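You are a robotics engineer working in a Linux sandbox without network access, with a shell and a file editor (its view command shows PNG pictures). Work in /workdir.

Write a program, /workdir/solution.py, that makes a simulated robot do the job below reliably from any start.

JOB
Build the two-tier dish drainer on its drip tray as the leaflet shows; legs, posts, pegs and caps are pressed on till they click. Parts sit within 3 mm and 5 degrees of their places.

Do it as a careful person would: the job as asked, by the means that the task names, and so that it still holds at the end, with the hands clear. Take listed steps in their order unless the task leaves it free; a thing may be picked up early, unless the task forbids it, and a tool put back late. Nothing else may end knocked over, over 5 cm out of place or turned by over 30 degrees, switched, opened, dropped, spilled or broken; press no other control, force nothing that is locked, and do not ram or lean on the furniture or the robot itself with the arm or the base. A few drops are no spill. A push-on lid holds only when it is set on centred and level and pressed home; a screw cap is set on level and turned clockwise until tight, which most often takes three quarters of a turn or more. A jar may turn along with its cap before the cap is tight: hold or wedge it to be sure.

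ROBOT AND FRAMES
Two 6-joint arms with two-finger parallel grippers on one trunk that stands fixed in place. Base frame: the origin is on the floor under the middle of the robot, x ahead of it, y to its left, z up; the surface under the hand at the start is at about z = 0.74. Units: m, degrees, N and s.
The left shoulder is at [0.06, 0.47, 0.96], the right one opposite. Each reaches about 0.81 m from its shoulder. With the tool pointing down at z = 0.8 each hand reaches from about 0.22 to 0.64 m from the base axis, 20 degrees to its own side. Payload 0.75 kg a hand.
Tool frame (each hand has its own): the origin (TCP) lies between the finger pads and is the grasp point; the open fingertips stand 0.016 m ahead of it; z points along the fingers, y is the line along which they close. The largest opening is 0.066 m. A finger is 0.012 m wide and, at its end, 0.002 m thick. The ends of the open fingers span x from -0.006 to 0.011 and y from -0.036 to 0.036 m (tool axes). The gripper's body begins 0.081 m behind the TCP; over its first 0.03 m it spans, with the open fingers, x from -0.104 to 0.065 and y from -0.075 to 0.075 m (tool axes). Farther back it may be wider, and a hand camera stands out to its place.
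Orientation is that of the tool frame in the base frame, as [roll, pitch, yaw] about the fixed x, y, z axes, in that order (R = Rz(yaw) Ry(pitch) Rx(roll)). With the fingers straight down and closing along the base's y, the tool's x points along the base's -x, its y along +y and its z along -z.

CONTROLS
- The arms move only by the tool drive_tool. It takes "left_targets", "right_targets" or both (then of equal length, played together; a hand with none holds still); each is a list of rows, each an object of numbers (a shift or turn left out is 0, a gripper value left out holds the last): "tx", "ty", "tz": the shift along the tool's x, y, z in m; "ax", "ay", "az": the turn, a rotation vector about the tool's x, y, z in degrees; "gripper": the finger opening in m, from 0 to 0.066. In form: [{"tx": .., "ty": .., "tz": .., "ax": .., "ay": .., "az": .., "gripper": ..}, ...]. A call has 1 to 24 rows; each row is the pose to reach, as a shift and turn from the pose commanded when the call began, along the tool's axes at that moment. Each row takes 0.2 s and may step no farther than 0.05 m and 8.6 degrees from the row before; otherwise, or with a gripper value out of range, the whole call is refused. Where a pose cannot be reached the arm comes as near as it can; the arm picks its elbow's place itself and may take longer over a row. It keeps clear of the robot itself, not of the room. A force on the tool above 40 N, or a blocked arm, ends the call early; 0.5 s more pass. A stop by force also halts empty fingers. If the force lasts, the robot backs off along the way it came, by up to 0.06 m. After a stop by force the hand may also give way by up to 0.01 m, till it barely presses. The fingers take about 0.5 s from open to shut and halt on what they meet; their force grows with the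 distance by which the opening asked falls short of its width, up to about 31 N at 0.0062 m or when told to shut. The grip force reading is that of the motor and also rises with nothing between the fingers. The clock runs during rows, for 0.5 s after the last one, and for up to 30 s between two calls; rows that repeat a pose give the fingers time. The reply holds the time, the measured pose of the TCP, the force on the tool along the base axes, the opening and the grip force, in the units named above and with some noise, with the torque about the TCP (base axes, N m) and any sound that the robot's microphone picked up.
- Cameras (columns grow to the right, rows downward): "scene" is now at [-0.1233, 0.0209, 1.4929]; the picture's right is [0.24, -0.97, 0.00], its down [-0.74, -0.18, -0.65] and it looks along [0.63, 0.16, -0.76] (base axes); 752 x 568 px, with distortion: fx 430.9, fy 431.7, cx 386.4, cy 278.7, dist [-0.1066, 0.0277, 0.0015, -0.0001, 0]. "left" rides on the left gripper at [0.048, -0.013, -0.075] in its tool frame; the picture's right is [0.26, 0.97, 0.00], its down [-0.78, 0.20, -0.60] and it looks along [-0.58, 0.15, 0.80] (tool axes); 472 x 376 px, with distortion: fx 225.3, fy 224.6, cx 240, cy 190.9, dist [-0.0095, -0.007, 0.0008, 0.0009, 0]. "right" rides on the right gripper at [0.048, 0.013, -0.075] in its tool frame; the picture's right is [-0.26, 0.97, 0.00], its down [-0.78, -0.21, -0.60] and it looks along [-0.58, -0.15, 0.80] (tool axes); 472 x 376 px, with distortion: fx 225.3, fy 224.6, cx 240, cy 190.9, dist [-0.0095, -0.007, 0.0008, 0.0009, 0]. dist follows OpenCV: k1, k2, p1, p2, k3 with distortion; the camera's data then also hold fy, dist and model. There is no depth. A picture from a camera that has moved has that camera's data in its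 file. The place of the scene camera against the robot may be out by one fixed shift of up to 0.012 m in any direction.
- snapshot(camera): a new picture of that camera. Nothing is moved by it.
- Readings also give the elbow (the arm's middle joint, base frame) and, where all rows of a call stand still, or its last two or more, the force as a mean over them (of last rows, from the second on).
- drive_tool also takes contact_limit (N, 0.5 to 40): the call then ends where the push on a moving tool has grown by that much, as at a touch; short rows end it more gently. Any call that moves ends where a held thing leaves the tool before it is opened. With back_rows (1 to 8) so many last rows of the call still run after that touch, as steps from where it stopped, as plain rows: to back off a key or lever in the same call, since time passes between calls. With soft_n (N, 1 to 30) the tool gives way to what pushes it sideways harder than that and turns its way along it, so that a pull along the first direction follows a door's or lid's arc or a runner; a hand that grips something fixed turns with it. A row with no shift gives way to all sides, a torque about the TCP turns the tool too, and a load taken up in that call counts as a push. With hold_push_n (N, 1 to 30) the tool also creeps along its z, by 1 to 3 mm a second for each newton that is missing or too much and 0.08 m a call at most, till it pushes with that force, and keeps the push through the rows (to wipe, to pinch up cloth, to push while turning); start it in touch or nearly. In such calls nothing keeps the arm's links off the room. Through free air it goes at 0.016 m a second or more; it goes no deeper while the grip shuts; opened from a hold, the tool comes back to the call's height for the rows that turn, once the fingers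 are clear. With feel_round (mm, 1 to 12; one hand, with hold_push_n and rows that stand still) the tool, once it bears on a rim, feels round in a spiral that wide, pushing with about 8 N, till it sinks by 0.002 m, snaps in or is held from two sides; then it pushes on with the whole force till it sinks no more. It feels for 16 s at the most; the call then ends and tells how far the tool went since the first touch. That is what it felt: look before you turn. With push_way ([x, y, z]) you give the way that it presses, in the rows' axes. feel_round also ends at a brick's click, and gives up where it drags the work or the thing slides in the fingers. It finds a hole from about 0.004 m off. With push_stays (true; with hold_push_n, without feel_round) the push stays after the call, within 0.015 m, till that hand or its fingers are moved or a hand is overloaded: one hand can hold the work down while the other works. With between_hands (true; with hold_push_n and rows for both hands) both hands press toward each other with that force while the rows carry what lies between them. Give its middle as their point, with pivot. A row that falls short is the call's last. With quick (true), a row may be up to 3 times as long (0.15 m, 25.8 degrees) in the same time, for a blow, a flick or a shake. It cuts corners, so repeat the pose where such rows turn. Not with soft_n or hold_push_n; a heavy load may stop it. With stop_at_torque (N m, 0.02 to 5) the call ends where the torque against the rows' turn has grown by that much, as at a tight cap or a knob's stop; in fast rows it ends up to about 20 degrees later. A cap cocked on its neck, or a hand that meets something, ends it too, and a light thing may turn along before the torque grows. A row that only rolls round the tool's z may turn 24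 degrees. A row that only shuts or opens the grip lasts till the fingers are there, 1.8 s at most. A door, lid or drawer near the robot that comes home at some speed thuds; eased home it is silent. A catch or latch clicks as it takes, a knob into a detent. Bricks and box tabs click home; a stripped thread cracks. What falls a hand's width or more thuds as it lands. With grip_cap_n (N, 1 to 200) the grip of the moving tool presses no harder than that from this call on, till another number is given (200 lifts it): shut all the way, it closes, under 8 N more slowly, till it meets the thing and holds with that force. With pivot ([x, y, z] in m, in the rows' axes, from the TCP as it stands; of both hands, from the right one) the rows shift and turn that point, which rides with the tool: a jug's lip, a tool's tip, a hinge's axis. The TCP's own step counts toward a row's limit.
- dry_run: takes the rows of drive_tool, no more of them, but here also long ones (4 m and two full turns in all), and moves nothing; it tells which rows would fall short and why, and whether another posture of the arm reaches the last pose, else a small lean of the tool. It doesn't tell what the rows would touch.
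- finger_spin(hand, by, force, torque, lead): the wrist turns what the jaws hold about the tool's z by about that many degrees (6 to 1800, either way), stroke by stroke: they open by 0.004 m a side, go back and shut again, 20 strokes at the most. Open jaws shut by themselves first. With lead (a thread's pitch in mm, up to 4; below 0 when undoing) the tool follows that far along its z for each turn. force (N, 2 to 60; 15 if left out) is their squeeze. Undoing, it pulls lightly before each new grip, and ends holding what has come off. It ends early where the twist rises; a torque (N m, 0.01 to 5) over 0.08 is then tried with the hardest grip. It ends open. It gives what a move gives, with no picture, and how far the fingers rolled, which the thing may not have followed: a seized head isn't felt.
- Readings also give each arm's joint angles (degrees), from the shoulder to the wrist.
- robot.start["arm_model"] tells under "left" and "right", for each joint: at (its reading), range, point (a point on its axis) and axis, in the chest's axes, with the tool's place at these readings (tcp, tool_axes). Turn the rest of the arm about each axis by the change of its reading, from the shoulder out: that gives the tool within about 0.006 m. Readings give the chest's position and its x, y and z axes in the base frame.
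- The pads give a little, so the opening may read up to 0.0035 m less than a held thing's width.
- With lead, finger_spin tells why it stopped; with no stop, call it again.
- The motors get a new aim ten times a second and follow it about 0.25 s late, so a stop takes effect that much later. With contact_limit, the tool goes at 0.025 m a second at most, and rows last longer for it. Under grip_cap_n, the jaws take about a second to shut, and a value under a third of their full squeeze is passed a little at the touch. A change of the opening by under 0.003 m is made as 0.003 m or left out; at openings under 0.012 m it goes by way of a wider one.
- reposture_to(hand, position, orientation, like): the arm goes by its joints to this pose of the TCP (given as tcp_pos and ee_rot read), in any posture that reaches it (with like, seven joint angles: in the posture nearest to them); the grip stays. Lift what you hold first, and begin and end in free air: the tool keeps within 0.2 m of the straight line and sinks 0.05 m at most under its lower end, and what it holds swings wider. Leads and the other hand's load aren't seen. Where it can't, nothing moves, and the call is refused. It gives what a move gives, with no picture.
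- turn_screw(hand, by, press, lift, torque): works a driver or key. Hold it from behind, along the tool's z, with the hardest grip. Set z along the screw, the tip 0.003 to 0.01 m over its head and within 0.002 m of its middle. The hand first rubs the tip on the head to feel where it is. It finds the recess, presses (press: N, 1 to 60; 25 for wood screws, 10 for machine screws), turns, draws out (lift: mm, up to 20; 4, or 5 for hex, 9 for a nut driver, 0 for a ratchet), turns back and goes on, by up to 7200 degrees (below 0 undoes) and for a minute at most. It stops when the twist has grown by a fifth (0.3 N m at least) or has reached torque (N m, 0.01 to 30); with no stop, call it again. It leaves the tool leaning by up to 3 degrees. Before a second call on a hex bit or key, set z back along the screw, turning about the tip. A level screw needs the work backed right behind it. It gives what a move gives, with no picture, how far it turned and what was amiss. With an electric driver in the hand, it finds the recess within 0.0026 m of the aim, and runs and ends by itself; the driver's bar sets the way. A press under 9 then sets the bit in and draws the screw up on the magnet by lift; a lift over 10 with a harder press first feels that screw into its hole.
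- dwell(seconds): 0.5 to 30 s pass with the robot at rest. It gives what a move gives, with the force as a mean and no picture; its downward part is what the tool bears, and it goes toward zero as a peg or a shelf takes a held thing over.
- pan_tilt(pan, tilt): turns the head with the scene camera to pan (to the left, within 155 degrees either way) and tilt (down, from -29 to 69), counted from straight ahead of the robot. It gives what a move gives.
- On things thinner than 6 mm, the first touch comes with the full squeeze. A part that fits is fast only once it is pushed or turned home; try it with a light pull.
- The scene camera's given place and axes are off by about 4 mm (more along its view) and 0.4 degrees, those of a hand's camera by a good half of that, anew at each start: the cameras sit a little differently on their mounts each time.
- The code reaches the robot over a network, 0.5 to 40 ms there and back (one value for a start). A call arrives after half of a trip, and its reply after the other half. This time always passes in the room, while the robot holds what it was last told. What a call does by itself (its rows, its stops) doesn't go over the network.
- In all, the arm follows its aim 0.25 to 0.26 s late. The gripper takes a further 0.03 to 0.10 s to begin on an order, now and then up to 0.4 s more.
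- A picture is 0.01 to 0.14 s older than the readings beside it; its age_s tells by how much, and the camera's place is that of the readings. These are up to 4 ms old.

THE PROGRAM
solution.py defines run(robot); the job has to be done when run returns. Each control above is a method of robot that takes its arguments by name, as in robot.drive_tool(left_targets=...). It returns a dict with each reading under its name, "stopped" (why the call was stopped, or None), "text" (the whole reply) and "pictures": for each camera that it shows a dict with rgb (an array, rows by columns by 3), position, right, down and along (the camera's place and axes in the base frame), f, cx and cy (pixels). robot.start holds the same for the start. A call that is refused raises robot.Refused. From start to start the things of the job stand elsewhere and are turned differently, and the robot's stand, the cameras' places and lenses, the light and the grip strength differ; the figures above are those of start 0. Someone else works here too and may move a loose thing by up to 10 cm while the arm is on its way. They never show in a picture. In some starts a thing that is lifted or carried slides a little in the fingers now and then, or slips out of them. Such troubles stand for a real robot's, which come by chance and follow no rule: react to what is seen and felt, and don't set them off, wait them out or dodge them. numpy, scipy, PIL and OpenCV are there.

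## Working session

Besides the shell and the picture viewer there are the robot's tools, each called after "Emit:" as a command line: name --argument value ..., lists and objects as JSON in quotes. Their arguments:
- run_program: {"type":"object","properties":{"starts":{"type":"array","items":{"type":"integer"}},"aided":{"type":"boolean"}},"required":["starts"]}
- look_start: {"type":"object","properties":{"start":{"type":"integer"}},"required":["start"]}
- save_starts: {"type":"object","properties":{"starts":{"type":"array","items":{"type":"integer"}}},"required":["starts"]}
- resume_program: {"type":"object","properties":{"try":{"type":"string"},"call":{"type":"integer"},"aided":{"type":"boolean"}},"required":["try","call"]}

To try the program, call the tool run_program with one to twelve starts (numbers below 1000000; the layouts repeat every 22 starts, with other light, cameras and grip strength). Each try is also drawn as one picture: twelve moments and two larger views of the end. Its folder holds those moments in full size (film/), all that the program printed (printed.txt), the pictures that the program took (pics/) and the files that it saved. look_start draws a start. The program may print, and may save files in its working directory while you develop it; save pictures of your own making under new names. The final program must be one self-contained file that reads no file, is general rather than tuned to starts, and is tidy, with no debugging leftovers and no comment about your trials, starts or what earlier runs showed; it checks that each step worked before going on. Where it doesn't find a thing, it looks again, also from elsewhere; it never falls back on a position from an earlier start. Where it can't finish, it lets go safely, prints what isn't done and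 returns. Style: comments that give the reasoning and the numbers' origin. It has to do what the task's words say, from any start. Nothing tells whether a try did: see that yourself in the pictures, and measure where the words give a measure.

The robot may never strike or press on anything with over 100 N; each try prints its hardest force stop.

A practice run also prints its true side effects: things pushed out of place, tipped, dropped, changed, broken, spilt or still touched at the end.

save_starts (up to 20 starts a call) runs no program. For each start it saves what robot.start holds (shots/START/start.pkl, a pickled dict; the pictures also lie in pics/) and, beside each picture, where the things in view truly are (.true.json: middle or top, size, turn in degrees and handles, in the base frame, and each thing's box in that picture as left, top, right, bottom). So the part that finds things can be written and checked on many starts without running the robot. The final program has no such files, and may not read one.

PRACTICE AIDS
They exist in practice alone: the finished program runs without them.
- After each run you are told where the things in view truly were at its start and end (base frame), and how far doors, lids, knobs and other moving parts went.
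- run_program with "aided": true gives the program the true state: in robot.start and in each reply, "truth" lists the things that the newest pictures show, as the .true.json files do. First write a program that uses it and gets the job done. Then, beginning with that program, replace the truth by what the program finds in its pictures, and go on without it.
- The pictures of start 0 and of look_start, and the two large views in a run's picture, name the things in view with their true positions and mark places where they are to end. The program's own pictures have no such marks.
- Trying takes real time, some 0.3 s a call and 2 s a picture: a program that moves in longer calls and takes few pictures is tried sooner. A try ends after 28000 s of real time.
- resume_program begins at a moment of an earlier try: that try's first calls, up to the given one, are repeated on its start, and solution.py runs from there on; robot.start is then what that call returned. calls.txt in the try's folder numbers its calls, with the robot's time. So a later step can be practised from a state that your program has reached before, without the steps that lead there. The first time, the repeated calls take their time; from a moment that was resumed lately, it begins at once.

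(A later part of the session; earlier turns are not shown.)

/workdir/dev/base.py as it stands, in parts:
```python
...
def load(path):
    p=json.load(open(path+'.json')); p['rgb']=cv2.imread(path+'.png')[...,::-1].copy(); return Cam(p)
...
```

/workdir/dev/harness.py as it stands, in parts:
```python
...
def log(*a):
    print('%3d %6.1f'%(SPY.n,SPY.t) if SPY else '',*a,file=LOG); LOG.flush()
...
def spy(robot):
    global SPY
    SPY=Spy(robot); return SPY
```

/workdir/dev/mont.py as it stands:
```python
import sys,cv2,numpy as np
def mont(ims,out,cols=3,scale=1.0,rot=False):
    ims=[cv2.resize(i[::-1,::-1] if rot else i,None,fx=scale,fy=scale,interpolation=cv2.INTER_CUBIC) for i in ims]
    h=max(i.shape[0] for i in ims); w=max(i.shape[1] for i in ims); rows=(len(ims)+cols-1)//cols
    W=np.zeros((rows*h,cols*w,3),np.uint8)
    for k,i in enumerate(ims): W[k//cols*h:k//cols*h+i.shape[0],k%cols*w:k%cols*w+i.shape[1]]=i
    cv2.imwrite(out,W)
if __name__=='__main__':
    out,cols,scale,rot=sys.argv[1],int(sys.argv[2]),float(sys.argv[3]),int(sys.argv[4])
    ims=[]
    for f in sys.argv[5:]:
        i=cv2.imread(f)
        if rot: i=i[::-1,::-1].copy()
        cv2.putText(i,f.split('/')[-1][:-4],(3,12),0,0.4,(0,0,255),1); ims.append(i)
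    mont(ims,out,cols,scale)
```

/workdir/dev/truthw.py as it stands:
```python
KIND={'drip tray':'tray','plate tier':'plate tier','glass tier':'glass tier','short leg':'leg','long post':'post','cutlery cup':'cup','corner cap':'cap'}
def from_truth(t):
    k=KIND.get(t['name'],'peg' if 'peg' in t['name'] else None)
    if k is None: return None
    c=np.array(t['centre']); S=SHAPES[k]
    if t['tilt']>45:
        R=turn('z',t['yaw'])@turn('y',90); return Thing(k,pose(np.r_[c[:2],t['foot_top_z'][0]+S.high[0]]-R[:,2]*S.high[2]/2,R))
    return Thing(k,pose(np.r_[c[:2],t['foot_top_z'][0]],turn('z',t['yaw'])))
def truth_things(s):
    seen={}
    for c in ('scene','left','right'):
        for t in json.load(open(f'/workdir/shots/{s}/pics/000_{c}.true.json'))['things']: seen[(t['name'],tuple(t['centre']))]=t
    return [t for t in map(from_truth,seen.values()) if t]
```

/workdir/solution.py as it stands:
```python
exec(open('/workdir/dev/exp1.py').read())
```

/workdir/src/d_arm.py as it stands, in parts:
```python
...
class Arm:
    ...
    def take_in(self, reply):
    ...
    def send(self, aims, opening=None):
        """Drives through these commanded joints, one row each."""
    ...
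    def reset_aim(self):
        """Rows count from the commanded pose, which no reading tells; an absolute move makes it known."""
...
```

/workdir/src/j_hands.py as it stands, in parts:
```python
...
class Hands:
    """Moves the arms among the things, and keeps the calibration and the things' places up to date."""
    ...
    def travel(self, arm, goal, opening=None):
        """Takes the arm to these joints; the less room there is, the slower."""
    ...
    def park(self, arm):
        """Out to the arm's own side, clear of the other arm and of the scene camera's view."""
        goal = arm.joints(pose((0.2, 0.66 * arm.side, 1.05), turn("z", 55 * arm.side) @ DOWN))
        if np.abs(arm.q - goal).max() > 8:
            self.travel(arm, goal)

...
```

Emit:
run_program --starts '[4]' --aided true

```text
start 4: the program ran to its end; ended at 249 s after 179 calls; force stops 0; side effects: none; picture: runs/010_start4/film.png
truly, at the start (base frame, m): drip tray middle [0.491, 0.034, 0.751], turned -91.0 degrees; cutlery cup middle [0.52, -0.505, 0.783], turned -85.0 degrees; plate tier middle [0.349, 0.346, 0.761], turned -89.0 degrees; glass tier middle [0.44, -0.302, 0.761], turned -90.0 degrees; short leg middle [0.332, 0.162, 0.75], turned 52.0 degrees; long post middle [0.495, 0.428, 0.801], turned -59.0 degrees; corner cap middle [0.637, -0.041, 0.751], turned 50.0 degrees; short leg middle [0.264, 0.112, 0.75], turned -101.0 degrees; long post middle [0.525, 0.379, 0.801], turned -59.0 degrees; corner cap middle [0.309, 0.036, 0.751], turned -60.0 degrees; short leg middle [0.354, -0.15, 0.75], turned 174.0 degrees; long post middle [0.555, 0.329, 0.801], turned -59.0 degrees; corner cap middle [0.368, -0.029, 0.751], turned -168.0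 degrees; short leg middle [0.295, -0.075, 0.75], turned 16.0 degrees; long post middle [0.585, 0.279, 0.801], turned -59.0 degrees; corner cap middle [0.33, -0.194, 0.751], turned -148.0 degrees
truly, at the end (base frame, m): drip tray middle [0.49, 0.033, 0.751], turned -90.0 degrees; cutlery cup middle [0.52, -0.505, 0.783], turned -85.0 degrees; plate tier middle [0.349, 0.346, 0.761], turned -89.0 degrees; glass tier middle [0.44, -0.302, 0.761], turned -90.0 degrees; short leg middle [0.481, 0.143, 0.757], turned -124.0 degrees; long post middle [0.555, 0.177, 0.803], turned 34.0 degrees; corner cap middle [0.637, -0.041, 0.751], turned 50.0 degrees; short leg middle [0.264, 0.112, 0.75], turned -101.0 degrees; long post middle [0.523, 0.379, 0.801], turned -58.0 degrees; corner cap middle [0.309, 0.036, 0.751], turned -60.0 degrees; short leg middle [0.568, -0.033, 0.768], turned -65.0 degrees; long post middle [0.553, 0.329, 0.801], turned -58.0 degrees; corner cap middle [0.424, -0.042, 0.761], turned -145.0 degrees; short leg middle [0.295, -0.075, 0.75], turned 16.0 degrees; long post middle [0.584, 0.28, 0.801], turned -58.0 degrees; corner cap middle [0.33, -0.194, 0.751], turned -148.0 degrees
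```

```bash
cd /workdir/runs/010_start4; cut -c1-220 log.txt | head -150
```

```text
  2    4.5    [drive_tool] None | left joints allow a turn about the tool's z of: [170.0, -170.0]
  4    9.9    [drive_tool] None | right joints allow a turn about the tool's z of: [170.0, -170.0]
  6   15.9    [drive_tool] None | left joints allow a turn about the tool's z of: [50.0, -290.0]
  7   17.8    [drive_tool] None | left joints allow a turn about the tool's z of: [10.0, -330.0]
  8   17.8   fit 0 tray share 0.75 n 749 off [-11.6   1.1  -3.2  -0.1   2.2   1.2] 0.3s
  9   23.5    [drive_tool] None | left joints allow a turn about the tool's z of: [220.0, -120.0]
 10   24.8    [drive_tool] None | left joints allow a turn about the tool's z of: [260.0, -90.0]
 11   24.8   fit 1 tray share 0.73 n 480 off [ 1.3  2.3 -0.   0.  -0.  -0.1] 0.2s
 12   28.8    [drive_tool] None | left joints allow a turn about the tool's z of: [160.0, -180.0]
 13   28.8   fit 2 tray share 0.76 n 841 off [-0.  -2.4 -0.4  0.1  0.3 -0.1] 0.2s
 14   33.0    [drive_tool] None | left joints allow a turn about the tool's z of: [280.0, -60.0]
 15   33.0   fit 3 tray share 0.69 n 682 off [1.  0.1 0.3 0.1 0.  0. ] 0.2s
 16   38.6    [drive_tool] None | left joints allow a turn about the tool's z of: [330.0, -20.0]
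 17   40.0    [drive_tool] None | left joints allow a turn about the tool's z of: [330.0, -10.0]
 18   40.0   fit 4 tray share 0.73 n 576 off [ 0.2 -0.3  0.2 -0.2  0.2  0.3] 0.2s
 19   41.5    [drive_tool] None | left joints allow a turn about the tool's z of: [330.0, -10.0]
 20   41.5   fit 5 tray share 0.80 n 593 off [-0.9 -0.2 -0.   0.   0.1 -0. ] 0.2s
 21   47.1    [drive_tool] None | left joints allow a turn about the tool's z of: [220.0, -120.0]
 22   50.6    [drive_tool] None | left joints allow a turn about the tool's z of: [150.0, -190.0]
 23   50.6   fit 6 tray share 0.70 n 767 off [ 0.2 -0.1 -0.3  0.1  0.1 -0.1] 0.2s
 23   50.6 errors [ 0.4  0.1 -0.4 -2.1 -1.   1.3] [-0.4  0.2 -1.1] [-0.   0.   0.1] [-2.6  3.2 -1.6]
 23   50.6 lag [[-0.07, 0.0, 0.18, 0.0], [0.2, 0.1, 0.28, 0.06], [-0.07, 0.15, 0.41, 0.09], [0.02, 0.21, 0.26, 0.0], [-0.15, 0.3, 0.14, -0.0], [-0.03, 0.0, 0.22, 0.0]]
 24   56.2    [drive_tool] None | left joints allow a turn about the tool's z of: [170.0, -170.0]
 25   62.0    [drive_tool] None | right joints allow a turn about the tool's z of: [10.0, -330.0]
 26   62.0   fit 7 tray share 0.63 n 572 off [ 2.8 -3.6 -0.5 -1.2  1.2 -0.9] 0.2s
 27   66.7    [drive_tool] None | right joints allow a turn about the tool's z of: [200.0, -140.0]
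 28   66.7   fit 8 tray share 0.71 n 767 off [ -3.5 -13.1  -5.8  -1.8  -1.2   1.5] 0.3s
 29   71.0    [drive_tool] None | right joints allow a turn about the tool's z of: [150.0, -190.0]
 30   71.0   fit 9 tray share 0.68 n 821 off [ 5.8 12.   4.4  0.6 -0.3 -0.7] 0.2s
 31   75.9    [drive_tool] None | right joints allow a turn about the tool's z of: [110.0, -240.0]
 32   75.9   fit 10 tray share 0.64 n 618 off [-2.5  1.5 -1.5 -0.  -0.2 -0.2] 0.2s
 33   79.1    [drive_tool] None | right joints allow a turn about the tool's z of: [40.0, -300.0]
 34   79.1   fit 11 tray share 0.77 n 909 off [ 0.4 -0.1 -1.3 -0.7 -0.   0.2] 0.2s
 35   83.5    [drive_tool] None | right joints allow a turn about the tool's z of: [50.0, -290.0]
 36   83.5   fit 12 tray share 0.74 n 571 off [ 1.3  1.1 -0.2  0.1 -0.3 -0.4] 0.2s
 37   87.5    [drive_tool] None | right joints allow a turn about the tool's z of: [180.0, -170.0]
 38   87.5   fit 13 tray share 0.66 n 563 off [-0.4  0.  -0.8 -0.1 -0.1 -0.1] 0.2s
 38   87.5 errors [ 0.1  0.4 -0.4 -0.7 -1.  -1.7] [ 0.8  2.8 -1.1] [-0.1  0.1  0. ] [-5.9  1.3 -0.3]
 38   87.5 lag [[0.17, 0.0, 0.23, 0.0], [0.07, 0.14, 0.21, 0.07], [-0.09, 0.14, 0.34, 0.06], [-0.01, 0.21, 0.36, 0.01], [0.07, 0.3, 0.1, 0.0], [0.07, 0.0, 0.33, 0.0]]
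 38   87.5 ===== leg arm 0 cost 2.7 feasible 7 of 32
 39   93.1    [drive_tool] None | right joints allow a turn about the tool's z of: [170.0, -180.0]
 39   93.1 pick leg [332.  162.  750.3] lean 58.0 pt [ 0.  0. 19.] q [-32.5  36.6 105.9 -43.4  50.1 -52.2]
 40   97.0    [drive_tool] None | left joints allow a turn about the tool's z of: [230.0, -110.0]
 40   97.0  hover off [-1.3 -0.4  1.1  0.   0.2 -0. ]
 41   97.0   fit 14 leg share 0.68 n 103 off [ 0.4 -0.4 13.6  1.   0.2  0. ] 0.1s
 42   98.0    [drive_tool] None | left joints allow a turn about the tool's z of: [230.0, -120.0]
 42   98.0  above off [-0.6 -0.1  0.  -0.1 -0.1  0.3]
 43   99.0    [drive_tool] None | left joints allow a turn about the tool's z of: [220.0, -120.0]
 43   99.0  down off [ 0.2 -0.2 -0.4 -0.3  0.2 -0.2]
 43   99.0  settled off [ 0.2 -0.2 -0.4 -0.3  0.2 -0.2]
 44   99.9    [drive_tool] None | left joints allow a turn about the tool's z of: [220.0, -120.0]
 44   99.9  gripped 19.7 32.9 off [ 0.1 -0.7 -0.3 -0.2  0.1 -0. ]
 45  101.4    [drive_tool] None | left joints allow a turn about the tool's z of: [230.0, -110.0]
 45  101.4  lifted 19.7
 45  101.4 insert leg q [ -59.2   51.6   83.8   58.    76.3 -135.4]
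 46  105.2    [drive_tool] None | left joints allow a turn about the tool's z of: [300.0, -40.0]
 47  105.2   fit 15 leg share 0.72 n 111 off [ 0.9 -0.  -0.5  1.3 -0.4 -0. ] 0.1s
 47  105.2   fit 16 tray share 0.59 n 390 off [ 1.1  0.7 -0.2  0.1  0.1  0.2] 0.1s
 47  105.2  seen True part at [-2.6  0.3 33.9] axis [1.2 1. ] vs filter [ 0.1 -0.6 -0. ]
 48  106.4    [drive_tool] None | left joints allow a turn about the tool's z of: [310.0, -30.0]
 49  107.1    [drive_tool] None | left joints allow a turn about the tool's z of: [310.0, -30.0]
 50  107.8    [drive_tool] None | left joints allow a turn about the tool's z of: [310.0, -30.0]
 51  108.6    [drive_tool] None | left joints allow a turn about the tool's z of: [310.0, -30.0]
 52  109.3    [drive_tool] None | left joints allow a turn about the tool's z of: [310.0, -30.0]
 53  109.3   fit 17 leg share 0.75 n 113 off [ 0.5  0.   0.  -0.2 -1.1  0. ] 0.1s
 53  109.3   fit 18 tray share 0.61 n 414 off [-0.2  0.3  0.7  0.4 -0.4 -0.1] 0.2s
 53  109.3  seen True part at [-0.2  2.1 24.3] axis [ 1.4 -1.2] vs filter [ 0.4  0.3 -0.5]
 54  110.3    [drive_tool] None | left joints allow a turn about the tool's z of: [310.0, -30.0]
 55  111.2    [drive_tool] None | left joints allow a turn about the tool's z of: [310.0, -30.0]
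 56  111.9    [drive_tool] None | left joints allow a turn about the tool's z of: [310.0, -30.0]
 57  112.6    [drive_tool] None | left joints allow a turn about the tool's z of: [310.0, -30.0]
 58  113.3    [drive_tool] None | left joints allow a turn about the tool's z of: [310.0, -30.0]
 59  113.3   fit 19 leg share 0.67 n 155 off [-0.3 -0.1  0.1 -0.6  0.5  0. ] 0.1s
 59  113.3   fit 20 tray share 0.60 n 419 off [-0.1  0.2  0.3  0.4 -0.3 -0.2] 0.2s
 59  113.3  seen True part at [ 0.1  2.3 24.6] axis [-0.7 -0.6] vs filter [ 0.5  0.3 -0.7]
 60  115.2    [drive_tool] None | left joints allow a turn about the tool's z of: [310.0, -30.0]
 60  115.2  down at [ 3.3  7.8 23.6] axis [ 0.2 -2.4] F [-7.6  6.8 26.2] open 20.2
 61  116.3    [drive_tool] None | left joints allow a turn about the tool's z of: [310.0, -30.0]
 61  116.3  push 8 at [ 2.4  7.2 20.6] axis [ 0.5 -2.2] F [-1.6  1.7 28.8] open 19.9
 62  117.2    [drive_tool] None | left joints allow a turn about the tool's z of: [310.0, -30.0]
 62  117.2  push 12 at [ 2.3  6.7 16.6] axis [ 0.2 -2.1] F [ 0.2 -0.4 32.6] open 19.7
 63  117.9    [drive_tool] None | left joints allow a turn about the tool's z of: [310.0, -30.0]
 63  117.9  push 16 at [ 2.2  6.7 16.5] axis [ 0.2 -2. ] F [ 0.6  0.  33. ] open 19.7
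 64  118.7    [drive_tool] None | left joints allow a turn about the tool's z of: [310.0, -30.0]
 64  118.7  push 20 at [ 2.4  6.5 14.1] axis [ 0.3 -1.8] F [ 1.7 -1.  34.2] open 19.9
 65  119.4    [drive_tool] None | left joints allow a turn about the tool's z of: [310.0, -30.0]
 65  119.4  push 24 at [2.7 6.2 8.5] axis [ 0.2 -1.4] F [ 6.  -3.3 31.6] open 19.9
 66  120.1    [drive_tool] None | left joints allow a turn about the tool's z of: [310.0, -30.0]
 66  120.1  push 28 at [2.6 6.1 6. ] axis [ 0.2 -1.2] F [ 5.7 -3.2 34.8] open 19.5
 67  121.4    [drive_tool] None | left joints allow a turn about the tool's z of: [310.0, -30.0]
 67  121.4  relax at [1.8 3.8 5.9] axis [ 0.1 -0.9] F [ 1.7 -1.9  5.8] open 19.5
 68  122.8    [drive_tool] None | left joints allow a turn about the tool's z of: [310.0, -30.0]
 68  122.8  open at [1.9 3.8 5.9] axis [ 0.1 -1. ] F [ 0.3 -0.5 -0.9] open 29.4
 69  124.3    [drive_tool] None | left joints allow a turn about the tool's z of: [310.0, -40.0]
 70  124.3   fit 21 leg share 0.43 n 455 off [ 0.8  0.4  0.1 -0.2  0.2  0.4] 0.2s
 70  124.3   fit 22 leg share 0.20 n 148 off [-0.5 -1.1 -2.  -3.3  3.2  0. ] 0.1s
 71  124.3  truth [([0.433, 0.176, 0.783], 178, [0.762, 0.804])] want [428.5 179.2 770.8]
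 71  124.3 ===== post arm 0 cost 0.7 feasible 12 of 24
 71  124.3 pick post [495.  428.  801.4] lean -12.0 pt [ 0.  0. 75.] q [  0.7  27.5  97.1 -14.5  56.1 -82.1]
 72  131.3    [drive_tool] None | left joints allow a turn about the tool's z of: [260.0, -90.0]
 72  131.3  hover off [ 0.2  1.   0.9 -0.  -0.1 -0.3]
 73  131.3   fit 23 post share 0.71 n 126 off [ 0.8  2.   0.7  0.1 -0.1 -5.9] 0.1s
 74  132.6    [drive_tool] None | left joints allow a turn about the tool's z of: [250.0, -90.0]
 74  132.6  above off [ 1.  -0.7  0.2  0.2  0.2  0. ]
 75  133.7    [drive_tool] None | left joints allow a turn about the tool's z of: [250.0, -90.0]
 75  133.7  down off [-0.2  0.4  1.2 -0.1 -0.  -0.2]
 75  133.7  settled off [-0.2  0.4  1.2 -0.1 -0.  -0.2]
 76  134.6    [drive_tool] None | left joints allow a turn about the tool's z of: [250.0, -90.0]
 76  134.6  gripped 19.3 33.3 off [ 0.2  0.8  1.6 -0.1  0.1 -0.2]
 77  136.0    [drive_tool] None | left joints allow a turn about the tool's z of: [250.0, -90.0]
 77  136.0  lifted 19.3
 77  136.0 insert post q [-32.7  46.   63.    7.3  61.  144.8]
 78  141.4    [drive_tool] None | left joints allow a turn about the tool's z of: [120.0, -220.0]
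 79  144.7    [drive_tool] None | left joints allow a turn about the tool's z of: [30.0, -320.0]
 80  144.7   fit 24 post share 0.83 n 93 off [ 0.4  0.4  1.6  0.3  0.1 -0. ] 0.1s
 80  144.7   fit 25 leg share 0.73 n 406 off [ 0.6 -0.6  0.3 -0.4 -0.2  0. ] 0.1s
 80  144.7  seen True part at [ 0.1  1.1 37.1] axis [ 0.3 -0.1] vs filter [-0.5 -0.4 -0.7]
 81  146.1    [drive_tool] None | left joints allow a turn about the tool's z of: [30.0, -320.0]
 82  147.1    [drive_tool] None | left joints allow a turn about the tool's z of: [30.0, -320.0]
 83  147.8    [drive_tool] None | left joints allow a turn about the tool's z of: [30.0, -320.0]
 84  148.5    [drive_tool] None | left joints allow a turn about the tool's z of: [30.0, -320.0]
 85  148.5   fit 26 post share 0.82 n 95 off [ 0.2  0.2 -0.3  0.1 -0.1 -0. ] 0.1s
 85  148.5   fit 27 leg share 0.67 n 387 off [ 0.5 -0.1  0.5 -0.3 -0.2  0.1] 0.1s
 85  148.5  seen True part at [ 0.2 -0.5 17.1] axis [0.2 0.1] vs filter [-0.2 -0.3 -0.5]
 86  149.5    [drive_tool] None | left joints allow a turn about the tool's z of: [30.0, -320.0]
 87  150.4    [drive_tool] None | left joints allow a turn about the tool's z of: [30.0, -320.0]
 88  151.1    [drive_tool] None | left joints allow a turn about the tool's z of: [30.0, -320.0]
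 89  151.8    [drive_tool] None | left joints allow a turn about the tool's z of: [30.0, -320.0]
 90  151.8   fit 28 post share 0.82 n 95 off [-0.  -0.  -0.1  0.   0.  -0. ] 0.1s
 90  151.8   fit 29 leg share 0.66 n 389 off [ 0.3 -0.1  0.3 -0.3 -0.2  0.1] 0.1s
 90  151.8  seen True part at [ 0.2 -0.3 17.9] axis [0.1 0. ] vs filter [-0.2 -0.1 -0.4]
 91  153.9    [drive_tool] None | left joints allow a turn about the tool's z of: [30.0, -310.0]
 91  153.9  down at [ 1.2  6.  11.4] axis [-0.5 -1.4] F [-0.2  0.5 11. ] open 19.5
 92  155.0    [drive_tool] None | left joints allow a turn about the tool's z of: [30.0, -310.0]
 92  155.0  push 8 at [-1.5  2.4  1.7] axis [ 0.  -0.5] F [-0.6  0.7 16. ] open 19.3
 93  155.9    [drive_tool] None | left joints allow a turn about the tool's z of: [30.0, -310.0]
 93  155.9  push 12 at [-1.7  1.5  1.6] axis [ 0.  -0.3] F [-1.   1.7 20.1] open 19.3
 94  156.8    [drive_tool] None | left joints allow a turn about the tool's z of: [30.0, -310.0]
 94  156.8  push 16 at [-1.8  1.5  1.5] axis [ 0.1 -0.3] F [-1.6  1.6 24.5] open 19.3
 95  157.8    [drive_tool] None | left joints allow a turn about the tool's z of: [30.0, -310.0]
 95  157.8  push 20 at [-1.8  0.1  0.9] axis [ 0.2 -0.1] F [-4.2  1.3 27.5] open 19.3
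 96  158.7    [drive_tool] None | left joints allow a turn about the tool's z of: [30.0, -310.0]
 96  158.7  push 24 at [-1.4  0.2  0.7] axis [ 0.1 -0.1] F [-2.7  2.  31.8] open 19.3
 97  159.6    [drive_tool] None | left joints allow a turn about the tool's z of: [30.0, -310.0]
 97  159.6  push 28 at [-2.4 -1.2 -4.6] axis [0.3 0.3] F [ 0.9  0.1 31. ] open 19.5
 98  161.3    [drive_tool] None | left joints allow a turn about the tool's z of: [30.0, -310.0]
 98  161.3  relax at [-1.4 -1.8 -4.8] axis [0.2 0.5] F [-0.8  0.6 -0.3] open 19.3
 99  162.2    [drive_tool] None | left joints allow a turn about the tool's z of: [30.0, -310.0]
 99  162.2  open at [-1.7 -1.4 -4.5] axis [0.3 0.3] F [ 0.5 -0.9  0.1] open 29.4
100  163.8    [drive_tool] None | left joints allow a turn about the tool's z of: [30.0, -320.0]
```

View /workdir/runs/010_start4/film.png

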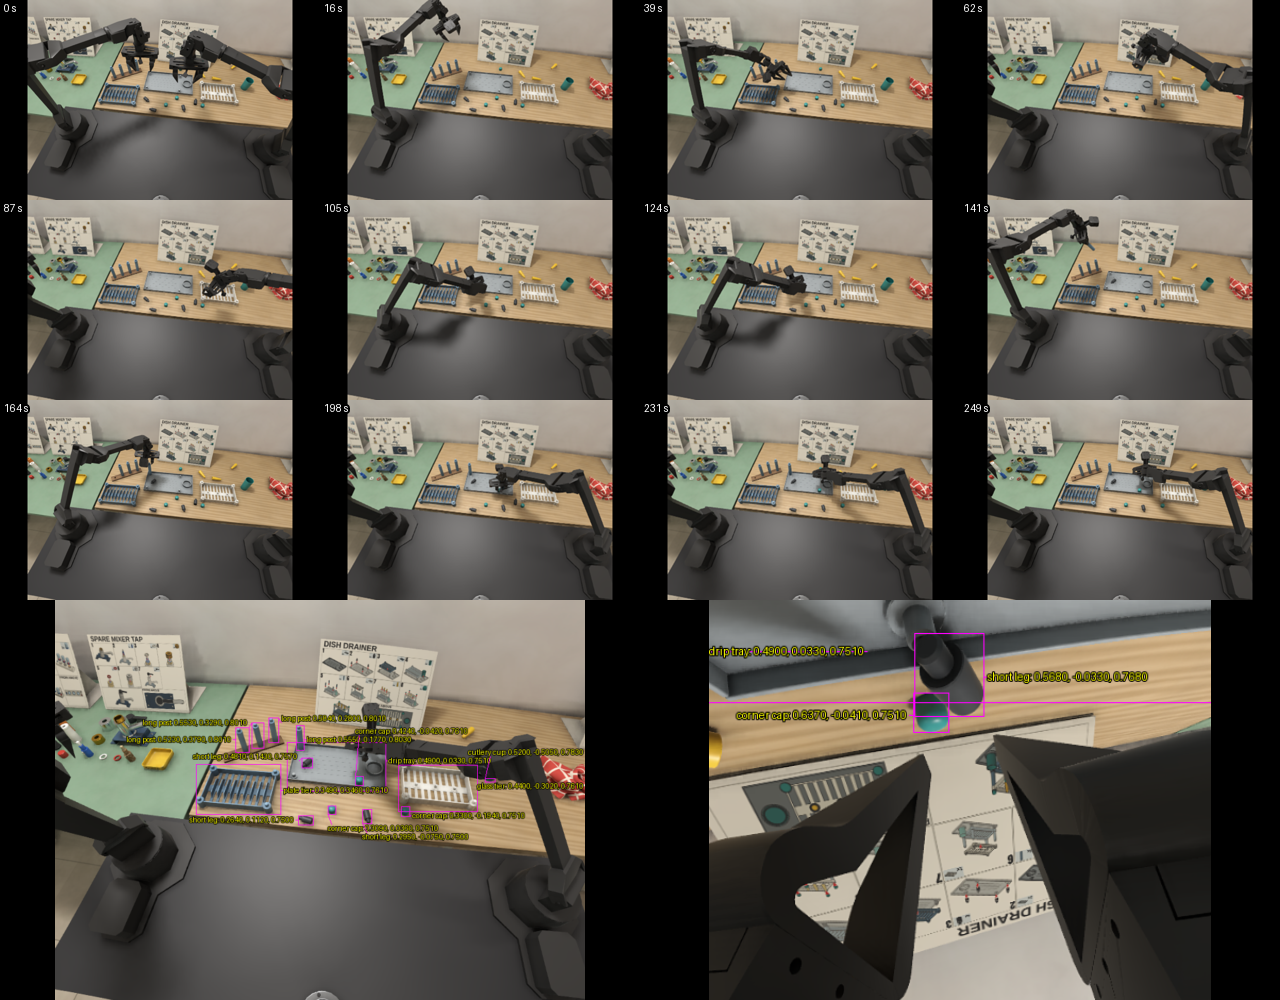

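```bash
cd /workdir/runs/010_start4; sed -i 's/if not any(l.startswith(p) for p in(.left_.,/if "joints allow" not in l and not any(l.startswith(p) for p in("left_",/' /workdir/dev/harness.py; grep -v "joints allow a turn about the tool's z of: \[[-0-9., ]*\]$" log.txt | cut -c1-200 | sed -n '/^10[01]/,$p' | head -48; grep -c click log.txt; cd /workdir/dev; python3 mont.py /tmp/m.png 3 0.55 0 ../runs/010_start4/fit0{14,15,18,23,26,27}.jpg
```

```text
101  163.8   fit 30 post share 0.68 n 642 off [-0.5 -0.8  0.3  0.   0.   0.2] 0.2s
101  163.8   fit 31 post share 0.80 n 138 off [-1.5 -0.1  2.3  0.4  0.3 -0. ] 0.1s
102  163.8  truth [([0.556, 0.179, 0.803], 0, [0.75, 0.857])] want [558.5 178.  803.2]
102  163.8 ===== cap arm 1 cost 1.6 feasible 14 of 16
104  172.6 pick cap [368.  -29.  750.5] lean 12.0 pt [ 0.   0.  10.5] q [ 58.1  48.5  73.  -13.1  53.3  68.5]
105  178.0  hover off [ 1.6  0.8 -0.6  0.1 -0.1 -0.6]
106  178.0   fit 32 cap share 0.89 n 64 off [-1.3 -0.8 -1.4  0.2  0.1 -2.3] 0.1s
110  181.3  above off [-1.9  0.3  0.3 -0.3 -0.  -0.1]
111  182.4  down off [-0.3 -2.   1.7  0.3  0.3  0.1]
115  185.5  settled off [-1.3 -0.9  0.9 -0.1  0.   0.1]
116  186.5  gripped 22.9 32.8 off [-1.6 -2.8  1.8  0.3 -0.2  0.1]
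117  188.0  lifted 22.9
117  188.0 insert cap q [51.2 50.9 66.5 -8.9 53.3 41.5]
119  189.3   fit 33 cap share 0.98 n 50 off [-0.9  0.2  1.   0.2  0.9 -0. ] 0.1s
119  189.3   fit 34 post share 0.75 n 485 off [-0.2 -0.6 -0.5  0.  -0.1  0.2] 0.1s
119  189.3  seen True part at [-0.2  2.8 36.9] axis [ 0.5 -0.8] vs filter [-0.2  0.  -0.3]
122  191.4   fit 35 cap share 0.96 n 50 off [ 0.1 -0.1  0.2  0.1  0.1 -0. ] 0.1s
122  191.4   fit 36 post share 0.73 n 403 off [ 0.4 -0.8 -0.8 -0.  -0.1  0.1] 0.2s
122  191.4  seen True part at [-0.4  0.8 17.6] axis [-0.  -0.1] vs filter [-0.5 -0.3 -0.4]
127  194.8   fit 37 cap share 0.95 n 50 off [-0.   0.   0.2  0.1 -0.  -0. ] 0.1s
127  194.8   fit 38 post share 0.74 n 386 off [ 0.1 -0.5 -0.6  0.1 -0.1  0.1] 0.1s
127  194.8  seen True part at [ 0.4 -0.1 17.2] axis [-0.1  0.1] vs filter [-0.3 -0.2 -0.4]
128  196.8  down at [-0.6  1.5  8.3] axis [ 0.4 -0.5] F [-2.  -2.8 13.6] open 22.9
129  198.0  push 8 at [ 1.6 -0.9 -1.3] axis [-0.2  0.2] F [-3.1 -0.6 15.4] open 22.7
130  198.9  push 12 at [ 1.5 -0.8 -1.3] axis [-0.3  0.2] F [-1.7 -1.8 17.5] open 22.7
131  199.9  push 16 at [ 1.6 -0.8 -1.4] axis [-0.3  0.2] F [-1.9 -1.6 23.5] open 22.7
132  200.9  push 20 at [ 1.6 -0.6 -1.8] axis [-0.2  0.2] F [-0.7  0.6 26.4] open 22.9
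133  201.9  push 24 at [ 1.3 -0.4 -1.7] axis [-0.2  0.2] F [-0.8 -1.4 33.6] open 22.7
134  202.8  push 28 at [ 1.3 -0.5 -1.8] axis [-0.1  0.3] F [-1.8 -1.1 36.6] open 22.9
135  204.5  relax at [ 1.1 -1.1 -1.9] axis [-0.3  0.2] F [-0.6 -0.3  0.2] open 22.7
136  205.4  open at [ 1.5 -1.7 -1.8] axis [-0.3  0.4] F [-0.2 -0.4 -0.6] open 32.8
138  206.9   fit 39 cap share 0.71 n 498 off [ 1.3 -1.  -0.9  0.2 -0.2  0.1] 0.2s
138  206.9   fit 40 cap share 0.96 n 39 off [ 0.8 -0.6 -2.   0.2  0.7  0. ] 0.1s
139  206.9  truth [([0.424, -0.042, 0.761], 0, [0.75, 0.771])] want [426.4 -40.9 760.3]
139  206.9 ===== leg arm 1 cost 3.0 feasible 2 of 6
139  206.9 pick leg [ 354.  -150.   750.3] lean 50.0 pt [ 0.  0. 19.] q [ 63.7  35.3 115.1 -73.   39.1 -47.2]
141  213.5  hover off [ 1.1  0.6  0.6 -0.2 -0.1  0.1]
142  213.5   fit 41 leg share 0.63 n 154 off [ 1.3 -1.2 11.7  0.7  0.   0. ] 0.1s
146  217.0  above off [ 2.8  2.1  1.8 -0.5 -0.1  0.3]
147  217.9  down off [ 3.1  1.   1.6 -0.3  0.1  0.3]
151  220.8  settled off [ 2.4  0.8  1.4 -0.2 -0.   0.4]
152  221.7  gripped 19.7 32.9 off [ 2.6  1.   1.4 -0.2  0.   0.4]
153  223.0  lifted 19.7
153  223.0 insert leg q [ 47.9  54.7  71.9 -72.2  26.3  93.3]
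155  227.9   fit 42 leg share 0.60 n 126 off [-0.7 -0.1 -0.4 -1.  -1.1  0. ] 0.1s
155  227.9   fit 43 cap share 0.74 n 307 off [ 1.4 -2.9 -0.1  0.4  0.3  0.5] 0.2s
155  227.9  seen True part at [-1.   1.4 34.8] axis [-1.1 -1. ] vs filter [-1.8 -0.8  0.2]
161  232.3   fit 44 leg share 0.49 n 127 off [ 0.3  0.2 -0.2 -0.1 -0.1 -0. ] 0.1s
0
```

View /tmp/m.png

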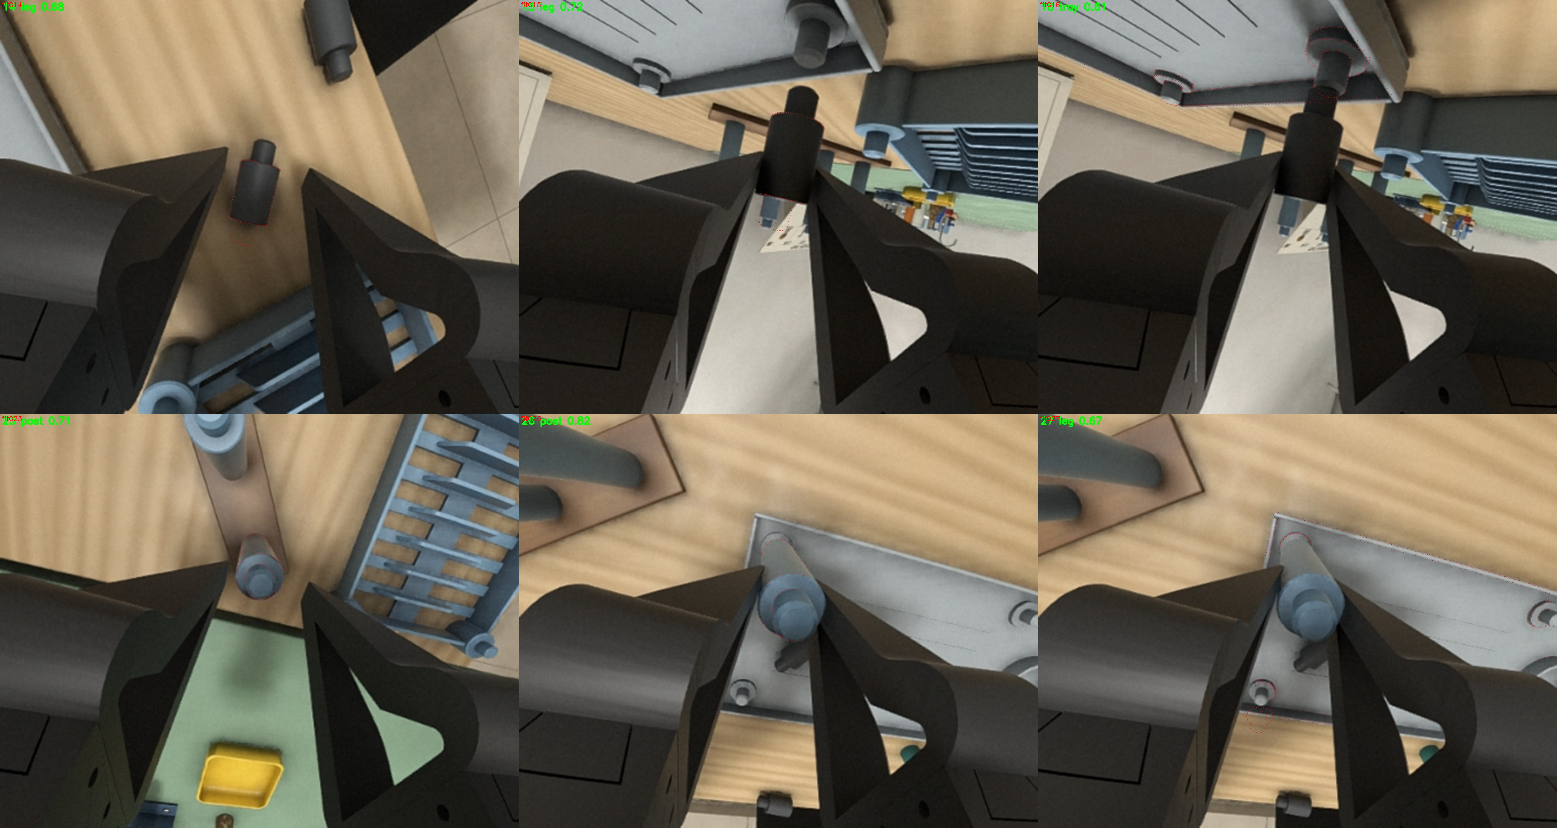

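```bash
cd /workdir; sed -i "s/R=turn('z',t\['yaw'\])@turn('y',90)/R=turn('z',t['yaw']+180)@turn('y',90)/" dev/truthw.py
cat > dev/exp2.py <<'E'
exec(open('/workdir/dev/harness.py').read())
def main(robot):
    r=spy(robot); H=Hands(r); H.built=[]; D=[]
    for a in H.arms: a.reset_aim(); H.park(a)
    a=H.arms[1]; rnd=np.random.default_rng(0)
    def rec(tag): D.append((tag,a.reply['time'],a.aim.copy(),a.reading.copy(),np.delete(a.reply['right_joint angles'],2)*a.mirror,a.reply['right_tcp_pos'],a.reply['right_ee_rot']))
    q0=np.array([50,40,70,-20,50,40.]); H.travel(a,q0); rec('go')
    for t in (.5,.5,1,2,5,10): a.take_in(r.dwell(seconds=t)); rec('dwell')
    for k in range(4): a.send([a.aim]); rec('same')
    base=a.aim.copy()
    for d in list(np.arange(0,2.1,.2))+list(np.arange(1.8,-.1,-.2)): a.send([base+d]); rec('ramp')
    for k in range(8):
        a.send([base+3*(-1)**k]); rec('big'); a.take_in(r.dwell(seconds=1)); rec('dwell')
    for k in range(30):
        a.send([base+rnd.normal(0,.7,6)]); rec('rand')
        if k%3==0: a.take_in(r.dwell(seconds=2)); rec('dwell')
    pickle.dump(D,open('d.pkl','wb'))
def run(robot):
    try: main(robot)
    except Exception: log(traceback.format_exc()); print('failed')
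E
echo "exec(open('/workdir/dev/exp2.py').read())" > solution.py
```

```text
(no output)
```

Emit:
run_program --starts '[4]' --aided true

```text
start 4: the program ran to its end; ended at 56 s after 38 calls; force stops 0; side effects: none; picture: runs/011_start4/film.png
truly, at the start (base frame, m): drip tray middle [0.491, 0.034, 0.751], turned -91.0 degrees; cutlery cup middle [0.52, -0.505, 0.783], turned -85.0 degrees; plate tier middle [0.349, 0.346, 0.761], turned -89.0 degrees; glass tier middle [0.44, -0.302, 0.761], turned -90.0 degrees; short leg middle [0.332, 0.162, 0.75], turned 52.0 degrees; long post middle [0.495, 0.428, 0.801], turned -59.0 degrees; corner cap middle [0.637, -0.041, 0.751], turned 50.0 degrees; short leg middle [0.264, 0.112, 0.75], turned -101.0 degrees; long post middle [0.525, 0.379, 0.801], turned -59.0 degrees; corner cap middle [0.309, 0.036, 0.751], turned -60.0 degrees; short leg middle [0.354, -0.15, 0.75], turned 174.0 degrees; long post middle [0.555, 0.329, 0.801], turned -59.0 degrees; corner cap middle [0.368, -0.029, 0.751], turned -168.0 degrees; short leg middle [0.295, -0.075, 0.75], turned 16.0 degrees; long post middle [0.585, 0.279, 0.801], turned -59.0 degrees; corner cap middle [0.33, -0.194, 0.751], turned -148.0 degrees
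truly, at the end (base frame, m): drip tray middle [0.491, 0.034, 0.751], turned -91.0 degrees; cutlery cup middle [0.52, -0.505, 0.783], turned -85.0 degrees; plate tier middle [0.349, 0.346, 0.761], turned -89.0 degrees; glass tier middle [0.44, -0.302, 0.761], turned -90.0 degrees; short leg middle [0.332, 0.162, 0.75], turned 52.0 degrees; long post middle [0.495, 0.428, 0.801], turned -59.0 degrees; corner cap middle [0.637, -0.041, 0.751], turned 50.0 degrees; short leg middle [0.264, 0.112, 0.75], turned -101.0 degrees; long post middle [0.525, 0.379, 0.801], turned -59.0 degrees; corner cap middle [0.309, 0.036, 0.751], turned -60.0 degrees; short leg middle [0.354, -0.15, 0.75], turned 174.0 degrees; long post middle [0.555, 0.329, 0.801], turned -59.0 degrees; corner cap middle [0.368, -0.029, 0.751], turned -168.0 degrees; short leg middle [0.295, -0.075, 0.75], turned 16.0 degrees; long post middle [0.585, 0.279, 0.801], turned -59.0 degrees; corner cap middle [0.33, -0.194, 0.751], turned -148.0 degrees
failed
```

```bash
cd /workdir/runs/011_start4; cat log.txt; python3 - <<'E'
import pickle,numpy as np
np.set_printoptions(suppress=True,linewidth=200,precision=2,floatmode='fixed',sign=' ')
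D=pickle.load(open('d.pkl','rb')); b=D[0][2]
for t,tm,aim,rd,raw,p,e in D[:56]: print('%-5s %5.1f'%(t,tm),(aim-b)[:1],rd-b,raw[:3],np.round(np.array(p)*1e3,1)[:3])
E
```

```text
 37   56.2 Traceback (most recent call last):
  File "<string>", line 19, in run
  File "<string>", line 13, in main
  File "/workdir/src/d_arm.py", line 161, in send
    self.take_in(self.robot.drive_tool(**{self.name + "_targets": rows}))
                 ~~~~~~~~~~~~~~~~~~~~~^^^^^^^^^^^^^^^^^^^^^^^^^^^^^^^^^^
  File "<string>", line 12, in call
           ~~~~~~~~~~~~^^
Refused: row 1 steps farther than a row can; nothing moved
Traceback (most recent call last):
  File "<stdin>", line 3, in <module>
FileNotFoundError: [Errno 2] No such file or directory: 'd.pkl'
```

```bash
cd /workdir; sed -i 's/a.send(\[base+3\*(-1)\*\*k\])/a.send([base,base+2*(-1)**k])/' dev/exp2.py
```

```text
(no output)
```

Emit:
run_program --starts '[4]' --aided true

```text
start 4: the program ran to its end; ended at 76 s after 54 calls; force stops 0; side effects: none; picture: runs/012_start4/film.png
truly, at the start (base frame, m): drip tray middle [0.491, 0.034, 0.751], turned -91.0 degrees; cutlery cup middle [0.52, -0.505, 0.783], turned -85.0 degrees; plate tier middle [0.349, 0.346, 0.761], turned -89.0 degrees; glass tier middle [0.44, -0.302, 0.761], turned -90.0 degrees; short leg middle [0.332, 0.162, 0.75], turned 52.0 degrees; long post middle [0.495, 0.428, 0.801], turned -59.0 degrees; corner cap middle [0.637, -0.041, 0.751], turned 50.0 degrees; short leg middle [0.264, 0.112, 0.75], turned -101.0 degrees; long post middle [0.525, 0.379, 0.801], turned -59.0 degrees; corner cap middle [0.309, 0.036, 0.751], turned -60.0 degrees; short leg middle [0.354, -0.15, 0.75], turned 174.0 degrees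; long post middle [0.555, 0.329, 0.801], turned -59.0 degrees; corner cap middle [0.368, -0.029, 0.751], turned -168.0 degrees; short leg middle [0.295, -0.075, 0.75], turned 16.0 degrees; long post middle [0.585, 0.279, 0.801], turned -59.0 degrees; corner cap middle [0.33, -0.194, 0.751], turned -148.0 degrees
truly, at the end (base frame, m): drip tray middle [0.491, 0.034, 0.751], turned -91.0 degrees; cutlery cup middle [0.52, -0.505, 0.783], turned -85.0 degrees; plate tier middle [0.349, 0.346, 0.761], turned -89.0 degrees; glass tier middle [0.44, -0.302, 0.761], turned -90.0 degrees; short leg middle [0.332, 0.162, 0.75], turned 52.0 degrees; long post middle [0.495, 0.428, 0.801], turned -59.0 degrees; corner cap middle [0.637, -0.041, 0.751], turned 50.0 degrees; short leg middle [0.264, 0.112, 0.75], turned -101.0 degrees; long post middle [0.525, 0.379, 0.801], turned -59.0 degrees; corner cap middle [0.309, 0.036, 0.751], turned -60.0 degrees; short leg middle [0.354, -0.15, 0.75], turned 174.0 degrees; long post middle [0.555, 0.329, 0.801], turned -59.0 degrees; corner cap middle [0.368, -0.029, 0.751], turned -168.0 degrees; short leg middle [0.295, -0.075, 0.75], turned 16.0 degrees; long post middle [0.585, 0.279, 0.801], turned -59.0 degrees; corner cap middle [0.33, -0.194, 0.751], turned -148.0 degrees
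failed
```

```bash
cd /workdir/runs/012_start4; cat log.txt; python3 - <<'E'
import pickle,numpy as np
np.set_printoptions(suppress=True,linewidth=200,precision=2,floatmode='fixed',sign=' ')
D=pickle.load(open('d.pkl','rb')); b=D[0][2]
for t,tm,aim,rd,raw,p,e in D[:48]: print('%-5s %5.1f'%(t,tm),(aim-b)[:1],rd-b,raw[:3],np.round(np.array(p)*1e3,1)[:3].tolist())
E
```

```text
 53   75.6 Traceback (most recent call last):
  File "<string>", line 19, in run
  File "<string>", line 15, in main
  File "/workdir/src/d_arm.py", line 161, in send
    self.take_in(self.robot.drive_tool(**{self.name + "_targets": rows}))
                 ~~~~~~~~~~~~~~~~~~~~~^^^^^^^^^^^^^^^^^^^^^^^^^^^^^^^^^^
  File "<string>", line 12, in call
           ~~~~~~~~~~~~^^
Refused: row 1 steps farther than a row can; nothing moved
Traceback (most recent call last):
  File "<stdin>", line 3, in <module>
FileNotFoundError: [Errno 2] No such file or directory: 'd.pkl'
```

```bash
cd /workdir; sed -i 's/a.send(\[base+rnd.normal(0,.7,6)\])/g=base+rnd.normal(0,.7,6); a.send([(a.aim+g)\/2,g])/; s/a.send(\[base,base+2\*(-1)\*\*k\])/a.send(np.linspace(a.aim,base+2*(-1)**k,4)[1:])/; s/def rec(tag): \(.*\)$/def rec(tag): \1; pickle.dump(D,open("d.pkl","wb"))/' dev/exp2.py
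```

```text
(no output)
```

Emit:
run_program --starts '[4]' --aided true

```text
start 4: the program ran to its end; ended at 132 s after 93 calls; force stops 0; side effects: none; picture: runs/013_start4/film.png
truly, at the start (base frame, m): drip tray middle [0.491, 0.034, 0.751], turned -91.0 degrees; cutlery cup middle [0.52, -0.505, 0.783], turned -85.0 degrees; plate tier middle [0.349, 0.346, 0.761], turned -89.0 degrees; glass tier middle [0.44, -0.302, 0.761], turned -90.0 degrees; short leg middle [0.332, 0.162, 0.75], turned 52.0 degrees; long post middle [0.495, 0.428, 0.801], turned -59.0 degrees; corner cap middle [0.637, -0.041, 0.751], turned 50.0 degrees; short leg middle [0.264, 0.112, 0.75], turned -101.0 degrees; long post middle [0.525, 0.379, 0.801], turned -59.0 degrees; corner cap middle [0.309, 0.036, 0.751], turned -60.0 degrees; short leg middle [0.354, -0.15, 0.75], turned 174.0 degrees; long post middle [0.555, 0.329, 0.801], turned -59.0 degrees; corner cap middle [0.368, -0.029, 0.751], turned -168.0 degrees; short leg middle [0.295, -0.075, 0.75], turned 16.0 degrees; long post middle [0.585, 0.279, 0.801], turned -59.0 degrees; corner cap middle [0.33, -0.194, 0.751], turned -148.0 degrees
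truly, at the end (base frame, m): drip tray middle [0.491, 0.034, 0.751], turned -91.0 degrees; cutlery cup middle [0.52, -0.505, 0.783], turned -85.0 degrees; plate tier middle [0.349, 0.346, 0.761], turned -89.0 degrees; glass tier middle [0.44, -0.302, 0.761], turned -90.0 degrees; short leg middle [0.332, 0.162, 0.75], turned 52.0 degrees; long post middle [0.495, 0.428, 0.801], turned -59.0 degrees; corner cap middle [0.637, -0.041, 0.751], turned 50.0 degrees; short leg middle [0.264, 0.112, 0.75], turned -101.0 degrees; long post middle [0.525, 0.379, 0.801], turned -59.0 degrees; corner cap middle [0.309, 0.036, 0.751], turned -60.0 degrees; short leg middle [0.354, -0.15, 0.75], turned 174.0 degrees; long post middle [0.555, 0.329, 0.801], turned -59.0 degrees; corner cap middle [0.368, -0.029, 0.751], turned -168.0 degrees; short leg middle [0.295, -0.075, 0.75], turned 16.0 degrees; long post middle [0.585, 0.279, 0.801], turned -59.0 degrees; corner cap middle [0.33, -0.194, 0.751], turned -148.0 degrees
```

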